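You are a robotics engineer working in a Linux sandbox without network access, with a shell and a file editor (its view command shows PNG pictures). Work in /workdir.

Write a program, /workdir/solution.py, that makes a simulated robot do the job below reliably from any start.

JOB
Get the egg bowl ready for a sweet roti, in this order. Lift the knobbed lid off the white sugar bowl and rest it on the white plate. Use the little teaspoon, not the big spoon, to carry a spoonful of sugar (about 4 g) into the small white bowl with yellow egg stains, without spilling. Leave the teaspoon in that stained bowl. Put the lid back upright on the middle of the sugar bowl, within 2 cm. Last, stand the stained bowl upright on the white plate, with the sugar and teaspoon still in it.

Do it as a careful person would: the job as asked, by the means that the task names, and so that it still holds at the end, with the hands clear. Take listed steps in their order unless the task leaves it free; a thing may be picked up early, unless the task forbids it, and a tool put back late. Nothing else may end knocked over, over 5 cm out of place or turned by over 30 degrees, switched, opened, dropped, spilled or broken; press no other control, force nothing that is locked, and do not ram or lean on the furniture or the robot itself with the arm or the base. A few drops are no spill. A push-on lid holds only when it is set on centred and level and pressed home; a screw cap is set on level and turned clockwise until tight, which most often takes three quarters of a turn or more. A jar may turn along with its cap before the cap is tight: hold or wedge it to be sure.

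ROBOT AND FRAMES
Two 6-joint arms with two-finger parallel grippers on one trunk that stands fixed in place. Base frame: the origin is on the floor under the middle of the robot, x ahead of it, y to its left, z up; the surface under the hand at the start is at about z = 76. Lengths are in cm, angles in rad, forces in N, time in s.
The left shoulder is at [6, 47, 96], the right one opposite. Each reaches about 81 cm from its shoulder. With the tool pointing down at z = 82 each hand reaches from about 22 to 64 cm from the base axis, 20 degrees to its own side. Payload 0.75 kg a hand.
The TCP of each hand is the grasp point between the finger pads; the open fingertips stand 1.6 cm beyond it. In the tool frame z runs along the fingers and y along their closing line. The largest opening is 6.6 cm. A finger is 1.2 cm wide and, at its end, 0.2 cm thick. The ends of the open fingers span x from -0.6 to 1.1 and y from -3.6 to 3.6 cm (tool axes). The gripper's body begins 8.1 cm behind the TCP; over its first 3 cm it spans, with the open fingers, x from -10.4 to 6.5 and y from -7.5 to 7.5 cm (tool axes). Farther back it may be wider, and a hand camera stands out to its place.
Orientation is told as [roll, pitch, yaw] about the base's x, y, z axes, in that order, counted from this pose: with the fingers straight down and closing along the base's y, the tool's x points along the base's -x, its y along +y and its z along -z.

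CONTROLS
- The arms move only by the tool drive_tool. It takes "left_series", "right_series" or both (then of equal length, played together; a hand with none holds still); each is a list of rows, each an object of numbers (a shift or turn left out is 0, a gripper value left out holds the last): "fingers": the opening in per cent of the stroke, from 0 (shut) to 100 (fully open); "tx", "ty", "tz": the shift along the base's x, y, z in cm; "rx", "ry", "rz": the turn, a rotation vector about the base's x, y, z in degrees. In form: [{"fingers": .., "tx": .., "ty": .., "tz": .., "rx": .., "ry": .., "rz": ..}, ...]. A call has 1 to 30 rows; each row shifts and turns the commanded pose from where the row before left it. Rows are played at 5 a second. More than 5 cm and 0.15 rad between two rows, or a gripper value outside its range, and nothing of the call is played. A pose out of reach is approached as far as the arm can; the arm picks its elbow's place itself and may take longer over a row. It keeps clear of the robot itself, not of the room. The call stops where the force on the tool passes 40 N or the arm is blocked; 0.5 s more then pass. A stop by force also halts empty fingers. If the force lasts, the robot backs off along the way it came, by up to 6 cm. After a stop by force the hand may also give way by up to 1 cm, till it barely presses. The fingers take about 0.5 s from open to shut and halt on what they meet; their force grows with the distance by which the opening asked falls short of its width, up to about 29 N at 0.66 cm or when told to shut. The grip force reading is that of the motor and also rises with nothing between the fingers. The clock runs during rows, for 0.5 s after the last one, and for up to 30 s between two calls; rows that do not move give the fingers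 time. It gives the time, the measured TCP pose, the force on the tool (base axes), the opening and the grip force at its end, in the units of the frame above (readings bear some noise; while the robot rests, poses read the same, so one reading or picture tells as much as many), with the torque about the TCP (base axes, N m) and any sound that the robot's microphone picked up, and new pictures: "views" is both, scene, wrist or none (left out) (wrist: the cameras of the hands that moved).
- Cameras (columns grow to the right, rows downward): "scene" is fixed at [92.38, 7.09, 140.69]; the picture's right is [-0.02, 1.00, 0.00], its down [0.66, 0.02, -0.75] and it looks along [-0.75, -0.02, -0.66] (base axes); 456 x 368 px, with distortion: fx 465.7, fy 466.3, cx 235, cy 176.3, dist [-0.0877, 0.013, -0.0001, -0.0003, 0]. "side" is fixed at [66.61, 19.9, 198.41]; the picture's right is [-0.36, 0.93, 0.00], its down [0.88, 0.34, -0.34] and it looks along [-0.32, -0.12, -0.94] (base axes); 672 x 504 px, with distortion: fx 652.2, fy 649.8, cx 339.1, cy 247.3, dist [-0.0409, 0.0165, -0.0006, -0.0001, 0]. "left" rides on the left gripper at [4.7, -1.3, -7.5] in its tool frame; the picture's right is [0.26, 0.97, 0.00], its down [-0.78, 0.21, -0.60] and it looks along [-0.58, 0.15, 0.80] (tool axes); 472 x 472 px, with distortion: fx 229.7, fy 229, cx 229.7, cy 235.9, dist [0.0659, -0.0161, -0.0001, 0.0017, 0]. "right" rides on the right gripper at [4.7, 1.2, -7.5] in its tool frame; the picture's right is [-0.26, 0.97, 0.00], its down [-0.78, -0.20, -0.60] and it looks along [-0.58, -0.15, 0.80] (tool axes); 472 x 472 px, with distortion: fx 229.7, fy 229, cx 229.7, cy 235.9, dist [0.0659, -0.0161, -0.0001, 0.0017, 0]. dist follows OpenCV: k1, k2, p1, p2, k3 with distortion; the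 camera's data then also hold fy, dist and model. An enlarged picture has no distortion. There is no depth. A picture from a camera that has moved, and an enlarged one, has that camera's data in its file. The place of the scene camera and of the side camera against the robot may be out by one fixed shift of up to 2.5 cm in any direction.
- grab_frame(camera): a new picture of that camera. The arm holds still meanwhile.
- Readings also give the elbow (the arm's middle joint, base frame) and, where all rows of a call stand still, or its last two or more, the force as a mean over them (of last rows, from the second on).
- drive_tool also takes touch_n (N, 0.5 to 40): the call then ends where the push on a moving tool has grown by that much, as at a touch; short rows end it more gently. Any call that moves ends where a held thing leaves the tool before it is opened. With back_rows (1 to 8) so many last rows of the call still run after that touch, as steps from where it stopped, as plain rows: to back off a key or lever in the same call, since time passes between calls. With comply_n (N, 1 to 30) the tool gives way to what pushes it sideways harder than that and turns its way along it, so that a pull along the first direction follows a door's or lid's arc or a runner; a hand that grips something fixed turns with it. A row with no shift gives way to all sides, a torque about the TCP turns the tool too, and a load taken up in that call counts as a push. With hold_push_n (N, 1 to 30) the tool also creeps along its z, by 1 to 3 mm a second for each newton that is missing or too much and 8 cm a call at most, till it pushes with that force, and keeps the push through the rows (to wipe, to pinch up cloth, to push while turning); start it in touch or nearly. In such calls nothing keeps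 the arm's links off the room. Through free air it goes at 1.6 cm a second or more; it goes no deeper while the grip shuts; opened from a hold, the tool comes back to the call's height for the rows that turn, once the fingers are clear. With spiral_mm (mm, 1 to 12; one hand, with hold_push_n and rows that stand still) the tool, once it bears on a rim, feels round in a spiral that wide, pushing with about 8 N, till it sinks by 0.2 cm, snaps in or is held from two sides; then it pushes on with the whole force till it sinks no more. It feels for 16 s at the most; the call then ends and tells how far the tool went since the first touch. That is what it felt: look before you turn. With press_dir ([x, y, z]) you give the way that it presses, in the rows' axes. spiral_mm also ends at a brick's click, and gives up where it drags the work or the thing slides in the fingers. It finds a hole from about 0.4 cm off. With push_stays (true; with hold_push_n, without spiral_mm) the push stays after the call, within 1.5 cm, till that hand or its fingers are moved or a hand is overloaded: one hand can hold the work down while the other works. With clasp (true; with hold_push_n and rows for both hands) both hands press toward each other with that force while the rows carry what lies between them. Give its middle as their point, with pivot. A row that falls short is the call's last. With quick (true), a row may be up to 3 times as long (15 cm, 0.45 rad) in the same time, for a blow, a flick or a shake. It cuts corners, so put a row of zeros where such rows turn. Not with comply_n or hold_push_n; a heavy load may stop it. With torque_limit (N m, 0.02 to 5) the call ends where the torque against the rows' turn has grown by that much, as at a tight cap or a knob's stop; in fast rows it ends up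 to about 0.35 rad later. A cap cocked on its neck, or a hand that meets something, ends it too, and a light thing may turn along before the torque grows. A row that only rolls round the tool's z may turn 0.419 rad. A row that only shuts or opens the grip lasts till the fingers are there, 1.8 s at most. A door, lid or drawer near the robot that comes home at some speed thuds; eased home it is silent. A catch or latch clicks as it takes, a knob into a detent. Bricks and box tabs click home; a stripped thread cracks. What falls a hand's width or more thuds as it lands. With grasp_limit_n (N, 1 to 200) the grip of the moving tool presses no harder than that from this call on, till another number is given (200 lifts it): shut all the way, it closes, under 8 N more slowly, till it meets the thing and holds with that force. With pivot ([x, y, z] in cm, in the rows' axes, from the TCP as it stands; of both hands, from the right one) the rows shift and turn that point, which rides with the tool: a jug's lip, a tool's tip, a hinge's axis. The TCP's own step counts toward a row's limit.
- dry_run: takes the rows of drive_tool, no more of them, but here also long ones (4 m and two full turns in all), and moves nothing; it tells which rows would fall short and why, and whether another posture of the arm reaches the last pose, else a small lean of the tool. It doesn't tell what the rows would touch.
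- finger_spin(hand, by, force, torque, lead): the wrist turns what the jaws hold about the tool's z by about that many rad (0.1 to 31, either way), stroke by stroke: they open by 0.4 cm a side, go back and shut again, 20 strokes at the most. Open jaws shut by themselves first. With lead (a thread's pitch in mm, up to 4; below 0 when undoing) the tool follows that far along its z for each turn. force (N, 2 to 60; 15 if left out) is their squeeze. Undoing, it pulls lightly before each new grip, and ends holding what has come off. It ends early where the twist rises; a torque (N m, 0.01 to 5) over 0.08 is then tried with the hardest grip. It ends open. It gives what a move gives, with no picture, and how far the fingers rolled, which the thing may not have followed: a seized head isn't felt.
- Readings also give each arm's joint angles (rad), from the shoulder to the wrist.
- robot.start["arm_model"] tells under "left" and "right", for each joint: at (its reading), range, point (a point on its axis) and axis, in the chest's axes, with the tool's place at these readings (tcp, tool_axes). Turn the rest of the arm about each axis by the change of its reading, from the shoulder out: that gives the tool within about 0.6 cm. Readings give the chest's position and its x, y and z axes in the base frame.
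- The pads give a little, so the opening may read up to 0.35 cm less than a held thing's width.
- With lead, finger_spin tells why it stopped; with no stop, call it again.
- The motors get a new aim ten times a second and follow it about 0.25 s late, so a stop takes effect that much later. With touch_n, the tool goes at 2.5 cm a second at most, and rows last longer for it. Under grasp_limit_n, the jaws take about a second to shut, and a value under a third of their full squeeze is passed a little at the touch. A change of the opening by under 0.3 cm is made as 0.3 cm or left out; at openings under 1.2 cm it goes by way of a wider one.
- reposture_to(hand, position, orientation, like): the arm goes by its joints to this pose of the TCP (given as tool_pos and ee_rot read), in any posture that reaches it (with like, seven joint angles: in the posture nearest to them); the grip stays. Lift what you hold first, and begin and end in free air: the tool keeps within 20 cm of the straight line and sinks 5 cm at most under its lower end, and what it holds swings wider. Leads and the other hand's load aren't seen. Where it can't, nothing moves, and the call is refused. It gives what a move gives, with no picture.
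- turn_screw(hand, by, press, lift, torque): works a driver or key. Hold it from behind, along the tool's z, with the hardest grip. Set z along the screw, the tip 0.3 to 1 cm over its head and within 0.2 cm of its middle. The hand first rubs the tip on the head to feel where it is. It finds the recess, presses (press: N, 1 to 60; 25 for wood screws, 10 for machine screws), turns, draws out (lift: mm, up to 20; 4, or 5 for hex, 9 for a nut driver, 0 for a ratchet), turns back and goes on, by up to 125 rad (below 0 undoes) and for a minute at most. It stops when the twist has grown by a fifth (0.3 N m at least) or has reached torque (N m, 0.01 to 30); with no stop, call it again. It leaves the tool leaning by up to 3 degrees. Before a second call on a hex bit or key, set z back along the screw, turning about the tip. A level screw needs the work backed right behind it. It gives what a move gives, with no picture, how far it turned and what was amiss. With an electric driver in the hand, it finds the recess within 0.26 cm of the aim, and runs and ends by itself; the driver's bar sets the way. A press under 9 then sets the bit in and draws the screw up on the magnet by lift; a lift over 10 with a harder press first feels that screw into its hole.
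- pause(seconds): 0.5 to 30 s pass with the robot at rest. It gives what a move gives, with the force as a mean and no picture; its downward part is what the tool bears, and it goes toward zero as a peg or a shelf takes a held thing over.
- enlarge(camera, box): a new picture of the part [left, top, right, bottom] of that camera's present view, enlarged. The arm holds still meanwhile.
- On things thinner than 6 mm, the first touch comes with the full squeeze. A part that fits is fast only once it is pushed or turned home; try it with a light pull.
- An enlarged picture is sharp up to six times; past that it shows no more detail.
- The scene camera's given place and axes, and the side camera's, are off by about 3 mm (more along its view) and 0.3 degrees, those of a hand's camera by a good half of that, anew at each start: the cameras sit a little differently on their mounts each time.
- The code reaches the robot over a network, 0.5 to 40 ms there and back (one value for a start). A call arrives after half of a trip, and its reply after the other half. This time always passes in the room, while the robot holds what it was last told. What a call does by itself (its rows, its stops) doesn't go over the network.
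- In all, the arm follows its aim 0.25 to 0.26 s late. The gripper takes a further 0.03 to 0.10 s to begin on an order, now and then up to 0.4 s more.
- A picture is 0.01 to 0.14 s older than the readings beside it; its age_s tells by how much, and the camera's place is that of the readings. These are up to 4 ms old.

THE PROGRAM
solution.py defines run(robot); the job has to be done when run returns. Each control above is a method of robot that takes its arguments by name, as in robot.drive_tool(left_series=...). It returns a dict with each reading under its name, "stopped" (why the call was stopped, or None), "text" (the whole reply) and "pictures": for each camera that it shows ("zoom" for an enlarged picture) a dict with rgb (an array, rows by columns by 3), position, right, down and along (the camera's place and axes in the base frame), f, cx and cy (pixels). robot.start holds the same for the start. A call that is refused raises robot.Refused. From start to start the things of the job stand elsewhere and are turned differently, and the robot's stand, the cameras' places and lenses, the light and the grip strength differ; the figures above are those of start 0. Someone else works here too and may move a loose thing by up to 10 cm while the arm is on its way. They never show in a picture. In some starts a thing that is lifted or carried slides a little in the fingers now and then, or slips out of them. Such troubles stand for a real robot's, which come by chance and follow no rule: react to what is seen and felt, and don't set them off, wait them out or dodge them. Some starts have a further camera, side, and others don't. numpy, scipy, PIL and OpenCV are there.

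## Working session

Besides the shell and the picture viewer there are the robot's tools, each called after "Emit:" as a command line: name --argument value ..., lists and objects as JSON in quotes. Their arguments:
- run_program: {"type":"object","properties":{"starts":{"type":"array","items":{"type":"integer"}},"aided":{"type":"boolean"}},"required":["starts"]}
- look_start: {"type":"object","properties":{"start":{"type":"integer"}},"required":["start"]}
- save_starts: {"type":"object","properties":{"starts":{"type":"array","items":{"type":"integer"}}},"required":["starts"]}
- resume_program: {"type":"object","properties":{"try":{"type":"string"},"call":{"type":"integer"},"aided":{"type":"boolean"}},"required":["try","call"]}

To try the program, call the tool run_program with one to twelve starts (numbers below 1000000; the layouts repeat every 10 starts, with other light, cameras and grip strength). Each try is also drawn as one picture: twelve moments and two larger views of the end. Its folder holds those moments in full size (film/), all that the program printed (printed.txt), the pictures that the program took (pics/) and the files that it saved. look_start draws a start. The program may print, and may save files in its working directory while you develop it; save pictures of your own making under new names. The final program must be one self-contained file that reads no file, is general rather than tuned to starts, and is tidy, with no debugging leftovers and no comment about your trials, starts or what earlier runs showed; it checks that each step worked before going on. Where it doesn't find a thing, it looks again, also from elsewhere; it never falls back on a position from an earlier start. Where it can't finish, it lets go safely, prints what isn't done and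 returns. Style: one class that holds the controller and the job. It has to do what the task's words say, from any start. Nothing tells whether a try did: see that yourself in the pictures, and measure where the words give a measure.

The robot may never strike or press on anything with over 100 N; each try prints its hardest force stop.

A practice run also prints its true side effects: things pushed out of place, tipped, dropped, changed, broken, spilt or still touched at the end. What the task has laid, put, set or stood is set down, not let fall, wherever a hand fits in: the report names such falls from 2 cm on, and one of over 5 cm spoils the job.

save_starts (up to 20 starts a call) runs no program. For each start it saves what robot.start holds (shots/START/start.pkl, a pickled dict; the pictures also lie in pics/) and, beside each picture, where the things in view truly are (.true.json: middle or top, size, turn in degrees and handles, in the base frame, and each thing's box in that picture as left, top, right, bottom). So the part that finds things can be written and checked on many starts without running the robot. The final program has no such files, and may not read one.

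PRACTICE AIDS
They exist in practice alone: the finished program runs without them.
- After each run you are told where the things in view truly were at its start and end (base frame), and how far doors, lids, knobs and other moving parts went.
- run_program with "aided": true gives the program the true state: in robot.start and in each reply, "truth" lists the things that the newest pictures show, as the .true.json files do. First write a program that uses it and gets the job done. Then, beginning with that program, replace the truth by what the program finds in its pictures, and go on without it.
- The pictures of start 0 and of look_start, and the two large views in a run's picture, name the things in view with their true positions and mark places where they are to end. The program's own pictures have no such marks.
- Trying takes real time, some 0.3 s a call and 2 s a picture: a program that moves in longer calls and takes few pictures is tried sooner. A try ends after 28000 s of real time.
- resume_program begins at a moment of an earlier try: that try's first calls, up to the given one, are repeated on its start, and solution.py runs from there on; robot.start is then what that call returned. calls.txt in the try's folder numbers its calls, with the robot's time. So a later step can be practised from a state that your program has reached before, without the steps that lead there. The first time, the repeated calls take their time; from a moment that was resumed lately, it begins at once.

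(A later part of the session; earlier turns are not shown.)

```bash
cd /workdir && wc -l core.py dev.py && sed -n 1,420p core.py
```

```text
 1565 core.py
   85 dev.py
 1650 total
"""Sugar for a sweet roti: lid to the plate, a spoonful into the egg bowl, lid back, bowl to the plate.

Lengths are in cm, angles in rad, poses are 4 x 4 matrices in the base frame.
"""
from contextlib import suppress
from functools import partial
from itertools import chain, islice, product
from types import SimpleNamespace

import cv2
import numpy as np
from scipy.spatial import cKDTree
from scipy.spatial.transform import Rotation

TABLE = 76.0
HANDS = ("left", "right")
JOINTS = [0, 1, 3, 4, 5, 6]
MIRROR = {"right": np.ones(6), "left": np.array([-1.0, 1, 1, -1, 1, -1])}
DOWN = np.diag([-1.0, 1, -1, 1])

# Cross-sections (radius, height) of the round things; the lid's is drawn as it sits on the pot.
PROFILES = {
    "pot": [(0, 0), (2.5, 0), (2.7, .21), (3.42, .93), (4.22, 2.15), (4.5, 3.13), (4.33, 4.44), (3.8, 5.7),
            (3.76, 6), (3.9, 6.3), (3.9, 6.58), (3.52, 6.58), (3.49, 6.1), (3.42, 5.6), (4, 4.4), (4.2, 3.2),
            (3.9, 2), (3, 1), (2, .6), (0, .6)],
    "lid": [(0, 6.3), (2.9, 6.3), (3, 5.8), (3.2, 5.8), (3.2, 6.5), (3.81, 6.54), (3.91, 6.72), (3.77, 6.79),
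            (2.5, 7.35), (1, 7.7), (.56, 7.86), (.51, 8.16), (.83, 8.45), (1, 8.77), (.82, 9.34), (.31, 9.4),
            (0, 9.4)],
    "bowl": [(0, 0), (2.62, 0), (2.8, .31), (3.71, 1.2), (4.82, 2.66), (5.61, 4.48), (6.09, 5.93), (5.99, 6.1),
             (5.8, 6.1), (5.62, 5.76), (5.14, 4.42), (4.4, 2.7), (3.3, 1.4), (2.3, .9), (0, .9)],
    "plate": [(0, 0), (4.6, 0), (4.8, .2), (6, 1.1), (8.2, 1.7), (8.5, 1.99), (8.4, 2), (8, 1.97), (5.98, 1.54),
              (5.37, 1.18), (4.67, .66), (4, .6), (0, .6)],
}
# The teaspoon as it lies on the table, from the handle's end to the tip: (along, half width, height).
SPOON = np.array([(-7, 0, .22), (-6.92, .25, .2), (-6.7, .41, .15), (-6.2, .47, .1), (-5, .45, .13),
                  (-4, .41, .24), (-3, .37, .42), (-2, .33, .63), (-.5, .27, .95), (1, .2, 1.2), (1.8, .19, 1.27),
                  (2.35, .3, 1.1), (2.6, .7, .98), (3.1, 1.12, .9), (3.8, 1.38, .86), (4.5, 1.42, .86),
                  (5.3, 1.3, .9), (6, 1.05, .96), (6.6, .62, 1.03), (6.88, .25, 1.08), (6.95, 0, 1.1)])

SPOON_SPINE = np.array([(u, 0, np.interp(u, SPOON[:, 0], SPOON[:, 2])) for u in np.linspace(-6.6, 2, 12)])
SPOON_HOLLOW = np.array([(u, side * v, .8) for u, v in ((3.3, .6), (4.4, .9), (5.5, .7), (6.4, .2)) for side in (-1, 0, 1)])
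SPOON_SIDES = [SPOON[[2, 5, 6, 8, 9, 13, 15, 17]] * [1, side, .7] + [0, side, 0] for side in (-1, 1)]
SPOON_BEYOND = np.array([(-9, 0, .2), (-8, 0, .2), (8, 0, 1), (9, 0, 1)])
# How the spoon leans in a vessel: (its tip beyond the vessel's axis, the tip's height, pitch in degrees).
LEANS = {"bowl": (1.4, 1.3, 38), "pot": (2.2, 2.5, 39)}
SPOON_TIP = np.array([7, 0, 1.1])
BIG_SPOON = np.diag([1.21, 1.31, 1, 1])
LABELS = {"pot": "sugar bowl", "lid": "lid", "bowl": "egg bowl", "plate": "plate", "spoon": "teaspoon"}
# The height of each thing's underside in its own frame, and of the seat that a support offers it.
FOOT = {"pot": 0, "lid": 5.8, "bowl": 0, "plate": 0, "spoon": 0}
SEAT = {"pot": 5.8, "plate": .6, None: 0}
OPENING = {"lid": 4.0, "bowl": 3.0, "spoon": 2.0}
WIDTHS = {"lid": (.7, 2.4), "bowl": (.05, 1.2), "spoon": (.2, 1.1)}
# The share of its outline that has to lie on edges for a thing to count as seen in place, and as found anew.
SURE = {"pot": .45, "lid": .45, "bowl": .5, "plate": .5, "spoon": .4}
FOUND = {"pot": .52, "lid": .55, "bowl": .6, "plate": .62, "spoon": .45}
WORK_MIDDLE = np.array([42, 3, TABLE])
WORK_TILES = [np.array([x, y, TABLE]) for x in (35, 54) for y in (0, -20, 20)]

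# The spoon's way through the sugar: (its tip beyond the pot's axis, the tip's height, pitch in degrees).
SCOOP_HOVER = (1.5, 8.5, 35)
SCOOP_STEEP = np.array([(1.6, 6, 45), (.4, 3.6, 55.5), (.75, 1.45, 56), (2.15, 1.35, 48.5)])
SCOOP_FLAT = np.array([(1.9, 6, 36), (2, 3.6, 42), (2.3, 2.2, 44), (2.8, 1.7, 43.5)])
SCOOP_OUT = [(3, 2.05, 41), (3.2, 3, 34), (3.1, 4, 27), (2.7, 5, 21), (2.3, 6.3, 10), (2.3, 7.5, 0), (2.3, 9, -3)]

# Boxes in the tool frame: x from and to, half width (for the fingers, beyond the opening), z from and to.
BODY_BOXES = ((-3, 3.2, 7.5, -11.1, -8.1), (3, 6.5, 2.6, -11.1, -6.8), (-11, -3, 3, -16, -8.1), (-3.5, 4, 4, -22, -11))
FINGER_BOXES = ((-3.2, 3.4, 3.2, -8.1, -4), (-2.4, 2.8, 2.4, -4, -2.5), (-1.7, 2.1, 1.8, -2.5, -1),
                (-1.1, 1.5, 1.2, -1, .4), (-.6, 1.1, .7, .4, 1.6))
DECK_EDGE = np.array([(18.5, y, z) for y in range(-58, 59, 2) for z in (78, 81, 84.5)])

# Six entries of the estimated state for each of these.
SLOTS = {name: slice(6 * i, 6 * i + 6) for i, name in enumerate(
    ("left", "right", "left play", "right play", "scene", "side", "pot", "lid", "bowl", "plate", "spoon"))}
JOINT_OFFSET = np.radians([.8, 1.3, 1.8, 3, 3, 3])
SLIDE = np.array([.15, .02, .15, .01, .05, .01])
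LYING = np.array([.35, .15, 0, 0, 0, .025])
LEANING = np.array([.3, .2, .15, .08, .03, .04])
JOINT_PLAY = np.radians([.1, .12, .2, .5, .4, .4])
FIXED_CAMERA = np.array([1.5, 1.5, 1.8, .005, .005, .005])

# A joint rests this far behind its command, whichever way it went, and sags by so much besides.
JOINT_LAG = np.array([3, 4.5, 8.5, 2.5, 5.5, 2.5]) / 1000
JOINT_SAG = np.array([0, -2, 7.5, 0, 2, 0]) / 1000
BIAS_LIMIT = np.array([4, 20, 16, 3, 16, 3]) / 1000


class Setback(Exception):
    """A step has not gone as it should; it may be tried again."""


def shift(x=0.0, y=0.0, z=0.0):
    pose = np.eye(4)
    pose[:3, 3] = x, y, z
    return pose


def turn(x=0.0, y=0.0, z=0.0):
    pose = np.eye(4)
    pose[:3, :3] = cv2.Rodrigues(np.array([x, y, z], float))[0]
    return pose


def nudge(vector):
    return shift(*vector[:3]) @ turn(*vector[3:])


def inverse(pose):
    return np.linalg.inv(pose)


def apply(pose, points):
    return np.asarray(points, float) @ pose[:3, :3].T + pose[:3, 3]


def rotation_between(a, b):
    """The rotation vector, in base axes, that turns pose a into pose b."""
    return Rotation.from_matrix(b[:3, :3] @ a[:3, :3].T).as_rotvec()


def blend(a, b, part):
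    pose = turn(*(part * rotation_between(a, b))) @ a
    pose[:3, 3] = a[:3, 3] + part * (b[:3, 3] - a[:3, 3])
    return pose


def wrap(angle):
    return (angle + np.pi) % (2 * np.pi) - np.pi


def bearing(vector):
    return float(np.arctan2(vector[1], vector[0]))


def unit(vectors):
    return vectors / (np.linalg.norm(vectors, axis=-1, keepdims=True) + 1e-12)


def tool_pose(point, heading, tilt, spin=0.0):
    """Fingers down, leaning by tilt so that they point toward heading, then spun about their own axis."""
    return shift(*point) @ turn(z=heading) @ turn(y=-tilt) @ turn(z=spin) @ DOWN


def rounded(profile):
    points = np.array(profile, float)
    for _ in range(2):
        cut = np.stack([.75 * points[:-1] + .25 * points[1:], .25 * points[:-1] + .75 * points[1:]], 1)
        points = np.vstack([points[:1], cut.reshape(-1, 2), points[-1:]])
    return points


def round_shape(profile):
    points = rounded(profile)
    along = unit(np.gradient(points, axis=0))
    solid = np.zeros((300, 300), np.uint8)
    cv2.fillPoly(solid, [np.round((points * 25 + [0, 10]) * 16).astype(np.int32)], 1, shift=4)
    return SimpleNamespace(section=np.c_[points, along[:, 1], -along[:, 0]],
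                           solid=cv2.erode(solid, np.ones((3, 3), np.uint8)) > 0)


def inside(shape, points):
    radius = np.minimum(np.hypot(points[..., 0], points[..., 1]) * 25 + .5, 299).astype(int)
    return shape.solid[np.clip(points[..., 2] * 25 + 10.5, 0, 299).astype(int), radius]


def round_outline(shape, eye):
    """Points and normals of a round thing where its surface turns away from the eye."""
    angles = np.linspace(0, 2 * np.pi, 73)
    section = shape.section
    facing = (section[:, 2:3] * (np.hypot(*eye[:2]) * np.cos(angles) - section[:, :1])
              + section[:, 3:] * (eye[2] - section[:, 1:2]))
    i, j = np.nonzero(facing[:-1, :-1] * facing[1:, :-1] < 0)
    part = (facing[i, j] / (facing[i, j] - facing[i + 1, j]))[:, None]
    k, m = np.nonzero(facing[:, :-1] * facing[:, 1:] < 0)
    cut = np.vstack([section[i] * (1 - part) + section[i + 1] * part, section[k]])
    angle = bearing(eye) + np.r_[angles[j], angles[m] + angles[1] * facing[k, m] / (facing[k, m] - facing[k, m + 1])]
    out = np.c_[np.cos(angle), np.sin(angle)]
    points, normals = np.c_[out * cut[:, :1], cut[:, 1]], np.c_[out * cut[:, 2:3], cut[:, 3]]
    keep = np.unique(np.round(points / .3), axis=0, return_index=True)[1]
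    return points[keep], normals[keep]


def spoon_outline(eye):
    """Points and normals of the spoon's edge, and of its bowl's underside where that turns away from the eye."""
    loop = np.vstack([SPOON, SPOON[-2::-1] * [1, -1, 1]])
    way = np.r_[0, np.cumsum(np.linalg.norm(np.diff(loop, axis=0), axis=1))]
    edge = np.stack([np.interp(np.arange(0, way[-1], .22), way, column) for column in loop.T], 1)
    along = np.roll(edge, -1, 0) - np.roll(edge, 1, 0)
    across = unit(np.cross(along, edge - eye))
    middle, size = np.array([4.62, 0, .92]), np.array([2.25, 1.38, .8])
    ray = unit((eye - middle) / size)
    level = unit(np.cross(ray, [0, 0, 1]))
    angles = np.linspace(0, 2 * np.pi, 44, endpoint=False)[:, None]
    ring = np.cos(angles) * level + np.sin(angles) * np.cross(ray, level)
    ring = ring[ring[:, 2] < -.45]
    return np.vstack([edge, middle + ring * size]), np.vstack([across, unit(ring / size)])


def surface(profile):
    """Points all over a round thing, about a centimetre apart at most."""
    section = rounded(profile)
    way = np.r_[0, np.cumsum(np.linalg.norm(np.diff(section, axis=0), axis=1))]
    radius, height = (np.interp(np.arange(0, way[-1], .5), way, column) for column in section.T)
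    angles = np.linspace(0, 2 * np.pi, 48, endpoint=False)[:, None]
    return np.stack(np.broadcast_arrays(radius * np.cos(angles), radius * np.sin(angles), height), -1).reshape(-1, 3)


def upright(pose):
    return shift(*pose[:3, 3]) @ turn(z=bearing(pose[:, 0]))


def spoon_pose(centre, heading, ahead, height, pitch, roll=0.0):
    """The spoon with its tip so far ahead of a vessel's axis and so high; pitch and roll in degrees."""
    return (shift(*centre) @ turn(z=heading) @ shift(ahead, 0, height) @ turn(y=np.radians(pitch))
            @ turn(x=np.radians(roll)) @ shift(*-SPOON_TIP))


def between(points, step):
    """Points along a chain of straight lines, about a step apart."""
    points = np.array(points, float)
    parts = [np.linspace(a, b, int(np.abs(b - a).max() / step) + 2)[1:] for a, b in zip(points, points[1:])]
    return np.vstack([points[:1], *parts])


def project(view, points):
    """Pixels of points given in the camera's frame."""
    flat = points[..., :2] / np.maximum(points[..., 2:], .3)
    square = np.minimum((flat * flat).sum(-1, keepdims=True), 2.6)
    k1, k2, p1, p2 = view.dist[:4]
    gain = 1 + square * (k1 + square * k2) + 2 * p1 * flat[..., 1:] + 2 * p2 * flat[..., :1]
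    return (flat * gain + square * [p2, p1]) * view.focal + view.centre


def sample(image, pixels):
    """Values of an image at pixels of any shape; zero outside it."""
    flat = np.asarray(pixels, np.float32).reshape(-1, 2)
    grid = np.vstack([flat, np.zeros((1024 - len(flat) % 1024, 2), np.float32)]).reshape(-1, 1024, 2)
    values = cv2.remap(image, grid, None, cv2.INTER_LINEAR)
    return values.reshape((-1,) + image.shape[2:])[:len(flat)].reshape(pixels.shape[:-1] + image.shape[2:])


def edge_field(image, blur):
    """Edge directions as doubled angles, of about unit length on a clean edge whatever its contrast."""
    smooth = cv2.GaussianBlur(image, (0, 0), blur)
    gx, gy = cv2.Sobel(smooth, -1, 1, 0) / 8, cv2.Sobel(smooth, -1, 0, 1) / 8
    xx, yy, xy = (gx * gx).mean(2), (gy * gy).mean(2), (gx * gy).mean(2)
    power = xx + yy
    scale = .7 * power + np.minimum(cv2.GaussianBlur(power, (0, 0), 2.5 * blur), 2 * power) + 1 / blur ** 2
    return np.dstack([(xx - yy) / scale, 2 * xy / scale])


def doubled(normals):
    return np.stack([normals[..., 0] ** 2 - normals[..., 1] ** 2, 2 * normals[..., 0] * normals[..., 1]], -1)


class SweetRoti:
    """The controller of both arms, the estimate of where things are, and the job."""

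    def __init__(self, robot):
        self.robot = robot
        self.now = robot.start
        self.arms = {hand: self.measure_arm(hand) for hand in HANDS}
        self.shapes = {name: round_shape(profile) for name, profile in PROFILES.items()}
        self.surfaces = {name: surface(profile) for name, profile in PROFILES.items()}
        self.surfaces["spoon"] = spoon_outline(np.array([0, 60, 20]))[0]
        self.things = {}
        self.table_points = []
        self.grips = {}
        self.sugar = "pot"
        self.mean = np.zeros(6 * len(SLOTS))
        self.cov = np.eye(len(self.mean)) * 1e-8
        for hand in HANDS:
            self.forget(hand, JOINT_OFFSET)
            self.forget(hand + " play", JOINT_PLAY)
        for camera in ("scene", "side"):
            self.forget(camera, FIXED_CAMERA)
        self.fixed = [self.view(camera, picture) for camera, picture in robot.start["pictures"].items()
                      if camera in ("scene", "side")]

    # ------------------------------------------------------------------ kinematics

    def measure_arm(self, hand):
        model = self.now["arm_model"][hand]
        shoulder, elbow, wrist = np.array(model["point"])[[1, 3, 5]]
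        upper = elbow - shoulder
        return SimpleNamespace(
            shoulder=shoulder + self.now["chest position"], limits=np.array(model["range"])[JOINTS],
            upper=np.linalg.norm(upper), fore=np.linalg.norm(wrist - elbow),
            hand=np.linalg.norm(model["tcp"] - wrist),
            crook=np.arctan2(upper[:2] @ [model["axis"][1][1], -model["axis"][1][0]], upper[2]) - model["at"][1],
            command=None, bias=np.zeros(6), seen_at=None, sighted=False)

    def forward(self, hand, joints):
        arm, q = self.arms[hand], joints * MIRROR[hand]
        return (shift(*arm.shoulder) @ turn(z=q[0]) @ turn(y=q[1] + arm.crook) @ shift(z=arm.upper)
                @ turn(y=q[2] - arm.crook) @ shift(z=arm.fore)
                @ turn(z=q[3]) @ turn(y=q[4]) @ turn(z=q[5]) @ shift(z=arm.hand))

    def solve(self, hand, pose, near=None):
        """Joint angles for a pose, elbow up; None where the arm is too short.

        Near a straight wrist the fingers' direction gives a little, so that the forearm need not whirl.
        """
        arm, pointing = self.arms[hand], pose[:3, 2]
        for _ in range(2):
            wrist = pose[:3, 3] - arm.hand * pointing - arm.shoulder
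            span = np.linalg.norm(wrist)
            if not 12 < span < arm.upper + arm.fore:
                return None
            bend = np.arccos((span ** 2 - arm.upper ** 2 - arm.fore ** 2) / (2 * arm.upper * arm.fore))
            lean = (np.arctan2(np.hypot(*wrist[:2]), wrist[2])
                    - np.arctan2(arm.fore * np.sin(bend), arm.upper + arm.fore * np.cos(bend)))
            forearm = turn(z=bearing(wrist)) @ turn(y=lean + bend)
            a, b, c = (forearm.T @ pose)[:3, 2]
            roll = .5 * np.arctan2(2 * a * b, a * a - b * b + 6e-4)
            if near is not None and abs(roll - near[3] * MIRROR[hand][3]) > 2:
                roll -= np.pi * np.sign(roll - near[3] * MIRROR[hand][3])
            pitch = np.arctan2(a * np.cos(roll) + b * np.sin(roll), c)
            palm = forearm @ turn(z=roll) @ turn(y=pitch)
            pointing = palm[:3, 2]
        spin = bearing((palm.T @ pose)[:, 0])
        return np.array([bearing(wrist), lean - arm.crook, bend + arm.crook, roll, pitch, spin]) * MIRROR[hand]

    def offsets(self, hand, state=None):
        state = self.mean if state is None else state
        return state[SLOTS[hand]] + state[SLOTS[hand + " play"]]

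    def room(self, hand, joints):
        """How far true joint angles are from the joints' stops and from a stretched arm."""
        if joints is None:
            return -1.0
        arm, read = self.arms[hand], joints - self.offsets(hand)
        return min((read - arm.limits[:, 0]).min(), (arm.limits[:, 1] - read).min(),
                   min(joints[2], read[2]) - arm.crook - .25)

    def read_joints(self, hand, reading=None):
        return np.array((reading or self.now)[hand + "_joint angles"])[JOINTS]

    def read_pose(self, hand, reading=None):
        reading = reading or self.now
        roll, pitch, yaw = reading[hand + "_ee_rot"]
        return shift(*reading[hand + "_tool_pos"]) @ turn(z=yaw) @ turn(y=pitch) @ turn(x=roll) @ DOWN

    def joints(self, hand):
        return self.read_joints(hand) + self.offsets(hand)

    def tool(self, hand, reading=None, state=None):
        """Where the hand truly is."""
        return self.forward(hand, self.read_joints(hand, reading) + self.offsets(hand, state))

    def heading(self, hand, point):
        return bearing(point - self.arms[hand].shoulder)

    def outward(self, hand, point, tilt, spin=0.0):
        """The pose at a point with the fingers leaning away from the shoulder."""
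        return tool_pose(point, self.heading(hand, point), tilt, spin)

    def aim(self, hand, local, target, tilt, spin=0.0):
        """The outward pose that brings a point of the tool frame to a target."""
        point = np.array(target, float)
        for _ in range(6):
            point = point + target - apply(self.outward(hand, point, tilt, spin), local)
        return self.outward(hand, point, tilt, spin)

    def joint_path(self, hand, poses, near=None):
        """Joint angles for poses that follow each other closely; None if the arm cannot pass through them."""
        keys = []
        for pose in poses:
            near = self.solve(hand, pose, near)
            if self.room(hand, near) < 0 or (keys and np.abs(near - keys[-1]).max() > 1.5):
                return None
            keys.append(near)
        return keys

    # ------------------------------------------------------------------ motion

    def command_for(self, hand, joints, way):
        """The command under which the joints come to rest at these readings, having gone the given way."""
        arm, fore = self.arms[hand], joints[1] + joints[2]
        load = np.sin([joints[1] + arm.crook, fore, fore + joints[4] * np.cos(joints[3])]) @ [.45, .4, .15]
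        shoulder = load * np.eye(6)[1]
        return joints - JOINT_SAG - .038 * shoulder - arm.bias + way * (JOINT_LAG + .023 * np.abs(shoulder))

    def anchor(self, hand):
        """Give the arm an absolute command where it stands, so that relative rows can be counted from it."""
        arm = self.arms[hand]
        arm.command = self.command_for(hand, self.read_joints(hand), 0)
        pose = self.forward(hand, arm.command)
        self.now = self.robot.reposture_to(
            hand=hand, position=pose[:3, 3].tolist(), like=np.insert(arm.command, 2, 0).tolist(),
            orientation=Rotation.from_matrix((pose @ DOWN)[:3, :3]).as_euler("xyz").tolist())

    def play(self, hand, commands):
        """Send joint commands as rows."""
        arm = self.arms[hand]
        rows, before = [], self.forward(hand, arm.command)
        for command in commands:
            pose = self.forward(hand, command)
            step = np.r_[pose[:3, 3] - before[:3, 3], np.degrees(rotation_between(before, pose))]
            parts = int(np.ceil(max(np.linalg.norm(step[:3]) / 4.8, np.linalg.norm(step[3:]) / 8.3, 1)))
            rows += [dict(zip(("tx", "ty", "tz", "rx", "ry", "rz"), (step / parts).tolist())) for _ in range(parts)]
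            before = pose
        arm.command = commands[-1]
        for first in range(0, len(rows), 30):
            self.now = self.robot.drive_tool(**{hand + "_series": rows[first:first + 30]})
            if self.now["stopped"]:
                arm.command = None
                raise Setback("the %s arm was stopped: %s" % (hand, self.now["stopped"]))

    def follow(self, hand, keys, speed):
        """Go through true joint angles at up to `speed` cm a row, easing in and out and leading each joint's lag."""
        if self.arms[hand].command is None:
            self.anchor(hand)
        keys = np.vstack([self.read_joints(hand), np.array(keys) - self.offsets(hand)])
        length = np.r_[0, np.cumsum(np.linalg.norm(np.diff(keys, axis=0) * [55, 45, 30, 15, 18, 12], axis=1) + 1e-6)]
        count = int(np.ceil(1.5 * length[-1] / speed)) + 1
        calls = int(np.ceil(count / 28))
        part = np.arange(1, count // calls + 1) / (count // calls)
        for call in range(calls):
            along = length[-1] * (call + part * part * (3 - 2 * part)) / calls
```

```bash
cd /workdir && sed -n 420,800p core.py
```

```text
            along = length[-1] * (call + part * part * (3 - 2 * part)) / calls
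            path = np.stack([np.interp(along, length, column) for column in keys.T], 1)
            commands, resting, way = [], self.read_joints(hand), np.zeros(6)
            for point, ahead in zip(path, np.vstack([path[1:], path[-1]])):
                moves = np.abs(ahead - resting) > .0015
                way = np.where(moves, np.sign(ahead - resting), way)
                resting = np.where(moves, ahead, resting)
                commands.append(self.command_for(hand, point, way))
            self.play(hand, commands)

    def go(self, hand, keys, speed=3.0, within=None, free=True):
        """Follow joint angles. In free air the miss teaches the arm's bias, and is trimmed to `within` cm."""
        arm, goal = self.arms[hand], keys[-1]
        for attempt in range(5):
            self.follow(hand, keys, speed)
            if free:
                miss = np.clip(self.joints(hand) - goal, -.012, .012)
                arm.bias = np.clip(arm.bias + (.4 if attempt else .2) * miss, -BIAS_LIMIT, BIAS_LIMIT)
            a, b = self.tool(hand), self.forward(hand, goal)
            if within is None or max(np.linalg.norm(a[:3, 3] - b[:3, 3]),
                                     8 * np.linalg.norm(rotation_between(a, b))) < within:
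                return
            keys, speed = [goal], .5

    def grip(self, hand, opening, rows=3):
        self.now = self.robot.drive_tool(**{hand + "_series": [{"fingers": min(100 * opening / 6.6, 100)}] * rows})
        if self.now["stopped"]:
            self.arms[hand].command = None
        return self.now[hand + "_gripper_width"]

    # ------------------------------------------------------------------ estimate

    def forget(self, name, spread):
        slot = SLOTS[name]
        self.mean[slot] = 0
        self.cov[slot, :] = self.cov[:, slot] = 0
        self.cov[slot, slot] = np.diag(np.square(spread) + 1e-8)

    def put(self, name, pose, spread, holder=None):
        """Believe a thing to be at a pose, give or take `spread` in its own axes, riding with its holder."""
        local = inverse(self.frame(holder)) @ pose
        self.things[name] = SimpleNamespace(holder=holder, pose=local)
        self.forget(name, spread)

    def loosen(self, name, spread, about=None):
        """Allow for a thing having moved by `spread`, given in the axes of the pose `about`."""
        local = np.eye(4) if about is None else inverse(self.frame(name)) @ about
        axes = local[:3, :3]
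        ways = np.block([[axes, np.cross(local[:3, 3], axes.T).T], [np.zeros((3, 3)), axes]]) * spread
        self.cov[SLOTS[name], SLOTS[name]] += ways @ ways.T

    def frame(self, name, reading=None, state=None):
        """The pose of a hand or a thing."""
        state = self.mean if state is None else state
        if name is None:
            return np.eye(4)
        if name in HANDS:
            return self.tool(name, reading, state)
        thing = self.things[name]
        return self.frame(thing.holder, reading, state) @ thing.pose @ nudge(state[SLOTS[name]])

    def where(self, name, point=(0, 0, 0)):
        return apply(self.frame(name), point)

    def foot(self, name):
        return self.where(name, (0, 0, FOOT[name]))

    def slots(self, name):
        """The entries of the state that the pose of a camera, hand or thing depends on."""
        if name is None:
            return set()
        own = set(range(SLOTS[name].start, SLOTS[name].stop))
        if name in HANDS:
            return own | self.slots(name + " play")
        return own | (self.slots(self.things[name].holder) if name in self.things else set())

    def view(self, camera, picture):
        placed = np.eye(4)
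        u, _, v = np.linalg.svd(np.c_[picture["right"], picture["down"], picture["along"]])
        placed[:3, :3], placed[:3, 3] = u @ v, picture["position"]
        image = np.asarray(picture["rgb"], np.float32)
        view = SimpleNamespace(
            camera=camera, reading=self.now, image=image, smooth=cv2.GaussianBlur(image, (0, 0), 1.0),
            placed=inverse(self.read_pose(camera)) @ placed if camera in HANDS else placed,
            focal=np.array([picture["f"], picture.get("fy", picture["f"])]),
            centre=np.array([picture["cx"], picture["cy"]]), dist=np.array(picture.get("dist", np.zeros(5))),
            clear=np.zeros(image.shape[:2], np.float32))
        view.clear[3:-3, 3:-3] = 1
        if camera in HANDS:
            self.mask_fingers(view)
            self.loosen_play(camera)
        view.edges = edge_field(image, 1.0)
        view.wide_edges = edge_field(image, 1.8) * view.clear[..., None]
        return view

    def mask_fingers(self, view):
        half = view.reading[view.camera + "_gripper_width"] / 2
        for side in (-1, 1):
            corners = [(x, side * (half + y), z) for z, xs, ys in (
                (1.65, (-.35, .95), (-.05, .5)), (-3, (-1.5, 2.2), (-.05, 2.4)), (-5.8, (-2, 2.9), (-.05, 4.5)))
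                for x in xs for y in ys]
            pixels = project(view, apply(inverse(view.placed), corners))
            cv2.fillConvexPoly(view.clear, cv2.convexHull(np.round(pixels).astype(np.int32)), 0)

    def loosen_play(self, hand):
        """What was learnt about the joints' play holds only near the posture in which it was seen."""
        arm, slot, joints = self.arms[hand], SLOTS[hand + " play"], self.read_joints(hand)
        keep = 0.0 if arm.seen_at is None else .97 * np.exp(-np.linalg.norm(joints - arm.seen_at) / 1.5)
        arm.seen_at = joints
        self.mean[slot] *= keep
        self.cov[slot, :] *= keep
        self.cov[:, slot] *= keep
        self.cov[slot, slot] += np.diag((1 - keep ** 2) * JOINT_PLAY ** 2)

    def eye(self, view, state=None):
        state = self.mean if state is None else state
        if view.camera in HANDS:
            return self.tool(view.camera, view.reading, state) @ view.placed
        error = state[SLOTS[view.camera]]
        return shift(*error[:3]) @ view.placed @ turn(*error[3:])

    def pixels(self, view, points):
        return project(view, apply(inverse(self.eye(view)), points))

    def unhidden(self, points, eye, poses):
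        """Which points none of the round things at these poses hides from the eye."""
        rays = points[:, None] + unit(eye - points)[:, None] * np.linspace(.3, 4.4, 60)[:, None] ** 2
        keep = np.ones(len(points), bool)
        for name in poses.keys() & self.shapes.keys():
            keep &= ~inside(self.shapes[name], apply(inverse(poses[name]), rays)).any(1)
        return keep

    def contour(self, name, eye, poses):
        """Points and normals, in its own frame, of what the eye sees of a thing's outline."""
        own = apply(inverse(poses[name]), eye)
        points, normals = spoon_outline(own) if name == "spoon" else round_outline(self.shapes[name], own)
        end_on = name == "spoon" and abs(unit(own)[0]) > .87
        keep = self.unhidden(apply(poses[name], points), eye, poses) & (not end_on)
        return points[keep], normals[keep]

    def outline(self, view, names, state):
        """The unhidden outlines of things in a view, and how they move with the state.

        So many pixels outside the outline as `bright` tells, the picture is dark only if an arm is in the way.
        """
        eye = self.eye(view, state)
        poses = {name: self.frame(name, view.reading, state) for name in self.things}
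        parts = []
        for index, name in enumerate(names):
            seen = inverse(eye) @ poses[name]
            points, normals = self.contour(name, eye[:3, 3], poses)
            ahead = apply(seen, points)[:, 2] > 2
            points, normals = points[ahead], normals[ahead]
            moves = np.zeros((len(points), 3, len(state)))
            for i in self.slots(name) | self.slots(view.camera):
                tried = state.copy()
                tried[i] += 1e-4
                moved = inverse(self.eye(view, tried)) @ self.frame(name, view.reading, tried)
                moves[:, :, i] = apply((moved - seen) / 1e-4, points)
            parts.append((apply(seen, points), normals @ seen[:3, :3].T, moves, np.full(len(points), index)))
        points, normals, moves, owner = (np.concatenate(part) for part in zip(*parts))
        pixels = project(view, points)
        lens = np.stack([(project(view, points + 1e-3 * axis) - pixels) / 1e-3 for axis in np.eye(3)], -1)
        across = unit(np.einsum("nij,nj->ni", lens, normals))
        return SimpleNamespace(points=points, moves=moves, owner=owner, pixels=pixels, across=across,
                               slope=np.einsum("ni,nij,njk->nk", across, lens, moves),
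                               bright=np.array([-2.5 if name != "spoon" else 4 * (name not in self.held())
                                                for name in names])[owner])

    def find_edges(self, view, line, reach):
        """For each outline point: the way to the best edge across it, that edge's worth, and whether it is in sight."""
        steps = np.arange(-reach - .5, reach + .51, .5)
        comb = line.pixels[:, None] + line.across[:, None] * steps[:, None]
        along = (line.across[:, ::-1] * [1, -1])[:, None]
        colours = sum(sample(view.smooth, comb + k * along) for k in (-1.5, 0, 1.5)) / 3
        rise = np.linalg.norm(colours[:, 2:] - colours[:, :-2], axis=2)
        agree = (sample(view.edges, comb[:, 1:-1]) * doubled(line.across)[:, None]).sum(2)
        peak = (rise[:, 1:-1] >= rise[:, 2:]) & (rise[:, 1:-1] > rise[:, :-2])
        worth = peak * np.clip(agree[:, 1:-1] / .6, 0, 1) * (sample(view.clear, comb[:, 2:-2]) > .99)
        best = (worth * rise[:, 1:-1] ** .3 * np.exp(-.5 * (steps[2:-2] / reach) ** 2)).argmax(1)
        rows = np.arange(len(best))
        a, b, c = (rise[rows, best + k] for k in range(3))
        gap = steps[best + 2] + .5 * np.clip(.5 * (a - c) / (a - 2 * b + c - 1e-6), -1, 1)
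        dark = sample(view.smooth, line.pixels + line.bright[:, None] * line.across).max(1) < 70
        sight = (sample(view.clear, line.pixels) > .99) & ~(dark & (line.bright != 0))
        return gap, worth[rows, best] * sight, sight

    def guesses(self, view, names, root):
        """A few states, out of all that are likely, at which the outlines lie best on the picture's edges."""
        line = self.outline(view, names, self.mean)
        size = np.array(view.clear.shape[::-1])
        near = np.nonzero((np.abs(line.pixels - size / 2) < size / 2 + 40).all(1))[0]
        if len(near) < 12:
            return []
        random = np.random.default_rng(0)
        near = random.permutation(near)[:160]
        _, sway, axes = np.linalg.svd(line.slope[near] @ root / np.sqrt(len(near)), full_matrices=False)
        count = int((sway > .5).sum())
        if sway[0] < 1:
            return [self.mean]
        sway, axes = sway[:count], root @ axes[:count].T
        moves = (line.moves[near] @ axes).reshape(-1, count).astype(np.float32)
        wanted = doubled(line.across[near])
        tries = random.normal(size=(int(np.clip(60 * np.prod(np.maximum(sway / 1.5, 1)), 400, 8000)), count)) * 1.2
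        for step in (4, 3, 2, 1.4, 1, .7):
            points = line.points[near] + (tries.astype(np.float32) @ moves.T).reshape(len(tries), -1, 3)
            score = (sample(view.wide_edges, project(view, points)) * wanted).sum((1, 2)) - .5 * (tries ** 2).sum(1)
            leaders = []
            for i in np.argsort(-score)[:600]:
                if len(leaders) < 12 and all(np.linalg.norm((tries[i] - k) * sway) > max(step, 2.5) for k in leaders):
                    leaders.append(tries[i])
            noise = random.normal(size=(len(leaders) * 60, count)) * np.minimum(.6, step / sway / np.sqrt(count / 2))
            tries = np.vstack([leaders, np.repeat(leaders, 60, 0) + noise])
        return [self.mean + axes @ leader for leader in leaders[:3]]

    def refine(self, view, names, state, root):
        """Draw the outlines onto the picture's edges, starting from a state."""
        z = np.linalg.solve(root, state - self.mean)
        for reach in (4, 3, 2):
            line = self.outline(view, names, self.mean + root @ z)
            gap, worth, sight = self.find_edges(view, line, reach)
            slope, begin = line.slope @ root, z
            for _ in range(4):
                miss = gap - slope @ (z - begin)
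                weight = worth / (1 + (miss / (.3 * reach)) ** 2) / 2.0 ** 2
                sure = slope.T @ (slope * weight[:, None]) + np.eye(len(z))
                z = z + np.linalg.solve(sure, slope.T @ (weight * miss) - z)
        hit = worth * np.exp(-.5 * ((gap - slope @ (z - begin)) / 1.0) ** 2)
        total = np.bincount(line.owner, minlength=len(names))
        seen = np.bincount(line.owner, sight, len(names))
        hits = np.bincount(line.owner, hit, len(names))
        return SimpleNamespace(state=self.mean + root @ z, cov=root @ np.linalg.solve(sure, root.T),
                               score=hit.sum() - .3 * sight.sum() - z @ z, strain=float(np.sqrt(z @ z)),
                               sight=dict(zip(names, seen / np.maximum(total, 1))), points=dict(zip(names, seen)),
                               match=dict(zip(names, hits / np.maximum(seen, 1))))

    def root(self):
        return np.linalg.cholesky(self.cov + 1e-10 * np.eye(len(self.mean)))

    def fit(self, view, names):
        """The best agreement of the estimate with a picture; None if the things are out of its view."""
        root = self.root()
        fits = [self.refine(view, names, state, root) for state in self.guesses(view, names, root)]
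        return max(fits, key=lambda fit: fit.score, default=None)

    def accept(self, fit):
        self.mean, self.cov = fit.state, (fit.cov + fit.cov.T) / 2

    def picture(self, camera):
        return self.view(camera, self.robot.grab_frame(camera=camera)["pictures"][camera])

    def close_up(self, whole, point, radius):
        """An enlarged picture of a fixed camera round a point; None if the point is out of its view."""
        seen = apply(inverse(self.eye(whole)), point)
        middle, half = project(whole, seen), radius * whole.focal[0] / max(seen[2], 1)
        size = np.array(whole.clear.shape[::-1])
        if not ((middle > 0) & (middle < size)).all():
            return None
        box = np.r_[np.maximum(middle - half, 0), np.minimum(middle + half, size)].astype(int).tolist()
        return self.view(whole.camera, self.robot.enlarge(camera=whole.camera, box=box)["pictures"]["zoom"])

    # ------------------------------------------------------------------ search

    def riders(self, name):
        """A thing and what rests on it."""
        return [name] + [other for other, thing in self.things.items() if thing.holder == name]

    def edge_rating(self, view, name, base):
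        """Rates places by how well a thing's outline lies on edges there."""
        poses = {name: base, **{part: base @ self.things[part].pose
                                for part in self.riders(name)[1:] if part in self.shapes}}

        def rate(eye, swept):
            eye = apply(base, (0, 0, 100)) if name == "spoon" else eye
            lines = [(poses[part], *self.contour(part, eye, poses)) for part in poses]
            points = np.vstack([apply(pose, points) for pose, points, _ in lines])
            along = np.cross(np.vstack([normals @ pose[:3, :3].T for pose, _, normals in lines]), unit(points - eye))
            some = slice(None, None, len(points) // 50 + 1)
            pixels = swept(points[some])
            tangents = unit(swept(points[some] + .1 * along[some])[0] - pixels[0])
            return -np.einsum("oypk,ypk->oy", sample(view.wide_edges, pixels), doubled(tangents)) / pixels.shape[2]
        return rate

    def steel_rating(self, view, base, middle):
        """Rates places by how much a spoon there would be glinting steel with bare table on both sides."""
        scale = view.focal[0] / max(np.linalg.norm(self.eye(view)[:3, 3] - middle), 15)
        grey = view.image.mean(2)
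        ground = cv2.medianBlur(grey.astype(np.uint8), int(2.8 * scale) * 2 + 1).astype(np.float32)
        fine, coarse = (cv2.GaussianBlur(grey, (0, 0), max(.6, .06 * scale) + more) for more in (0, .25 * scale))
        glint, contrast = (np.clip(cv2.GaussianBlur(image, (0, 0), max(.5, .12 * scale)), 0, 1) for image in (
            np.abs(fine - coarse) / (.06 * ground + 4), np.minimum(np.abs(grey - ground) / (.2 * ground + 12), 1)))
        neutral = np.clip(2 - np.ptp(view.smooth, axis=2) / (.2 * view.smooth.max(2) + 8), 0, 1) * view.clear
        for name in self.things.keys() & self.shapes.keys():
            seen = apply(inverse(self.eye(view)) @ self.frame(name, view.reading), self.surfaces[name][::5] * 1.04)
            if seen[:, 2].min() > 2:
                cv2.fillConvexPoly(neutral, cv2.convexHull(np.round(project(view, seen)).astype(np.int32)), 0)
        steel = (.7 * glint + .3 * contrast) * neutral
        bare = (1 - .4 * (glint + contrast)) * neutral * np.clip(view.smooth.max(2) / 20 - 3, 0, 1)

        def rate(_, swept):
            handle, bowl, ends = (sample(steel, swept(apply(base, part))).mean(2)
                                  for part in (SPOON_SPINE, SPOON_HOLLOW, SPOON_BEYOND))
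            sides = np.minimum(*(sample(bare, swept(apply(base, part))).mean(2) for part in SPOON_SIDES))
            return (handle + bowl + np.minimum(handle, bowl)) / 3 + .8 * np.minimum(sides / .7 - 1, 0) - .25 * ends
        return rate

    def scan(self, view, name, base, middle, reach):
        """The places within `reach` of a middle that suit a thing posed there as `base`, the best first."""
        eye = self.eye(view)
        back, size = inverse(eye), np.array(view.clear.shape[::-1])
        yaws = np.arange(0, 2 * np.pi, np.pi / 36) if name == "spoon" else [0.0]
        turns = np.array([turn(z=yaw)[:3, :3].T for yaw in yaws])
        steps = np.linspace(-2, 2, 15)[1:] - 1 / 7
        offsets = np.stack(np.meshgrid(steps, steps), -1).reshape(-1, 2).astype(np.float32)
        cells = np.arange(-4 * np.ceil(reach / 4 - .5), reach + 2, 4)
        lying_spoon = name == "spoon" and base[2, 2] > .99
        rate = self.steel_rating(view, base, middle) if lying_spoon else self.edge_rating(view, name, base)

        def swept(cell, points):
            """The pixels of points under every offset and yaw round a cell."""
            pixels, *beside = (project(view, apply(back, points @ turns + cell + way)) for way in (0, *np.eye(3)[:2]))
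            return pixels.astype(np.float32) + np.tensordot(offsets, (beside - pixels).astype(np.float32), 1)

        found = []
        for cell in (middle + [x, y, 0] for x in cells for y in cells if np.hypot(x, y) < reach + 2):
            centre = apply(back, cell)
            if centre[2] > 3 and (np.abs(project(view, centre) - size / 2) < .6 * size).all():
                score = rate(eye[:3, 3] - cell, partial(swept, cell))
                best, yaw = np.unravel_index(score.argmax(), score.shape)
                found.append((score[best, yaw], shift(*cell + [*offsets[best], 0]) @ turn(z=yaws[yaw]) @ base))
        places = []
        for score, pose in sorted(found, key=lambda item: -item[0]):
            if all(np.abs(pose - other).max() > .8 for _, other in places):
                places.append((score, pose))
        return places

    def colouring(self, view, name):
        """The share of a round thing's visible surface that has its colour: yellow inside the bowl, else white."""
        eye, poses = self.eye(view)[:3, 3], {other: self.frame(other, view.reading) for other in self.things}
        points = self.surfaces[name][::3]
        if name == "bowl":
            points = points[(points[:, 2] < 5) & inside(self.shapes[name], points - [0, 0, .2])]
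        elif name == "pot":
            points = points[~inside(self.shapes[name], points * [1.04, 1.04, 1])]
        points = apply(poses[name], points)
        pixels = self.pixels(view, points[self.unhidden(points, eye, poses)])
        colours = sample(view.smooth, pixels[sample(view.clear, pixels) > .99]) if len(pixels) else []
        if len(colours) < 10:
            return 0.0
        red, green, blue = colours.T
        tint = np.ptp(colours, axis=1) / (colours.max(1) + 1)
        if name == "bowl":
            return float(np.mean((tint > .2) & (green > blue) & (red > .9 * green)))
        return float(np.mean((tint < .22) & (colours.max(1) > 70)))

    def unsettle(self, name, times=1):
        """Allow for a held thing sliding in the fingers, and for the spoon lying a little off."""
        holder = self.things[name].holder
        if holder in HANDS:
            self.loosen(name, times * SLIDE, self.tool(holder))
        elif name == "spoon":
            self.loosen(name, times * (LEANING if holder else LYING))

    def patient_fit(self, view, names):
        """A fit in which the spoon or a held thing that matches poorly may be farther off than expected."""
        fit = self.fit(view, names)
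        for name in sorted({"spoon", *self.held()} & set(names)):
            if fit and fit.points[name] > 30 and fit.match[name] < SURE[name] + .1:
                cov = self.cov.copy()
                self.unsettle(name, 3.5)
                wider = self.fit(view, names)
                if wider and wider.points[name] > 30 and wider.match[name] > max(SURE[name], fit.match[name] + .08):
                    fit = wider
                else:
                    self.cov = cov
        return fit

    def observe(self, view):
        """Correct the estimate by a picture. Returns the things that it shows where they are believed to be.

        Those that it should show plainly, and does not, are noted as the view's `missing`.
```

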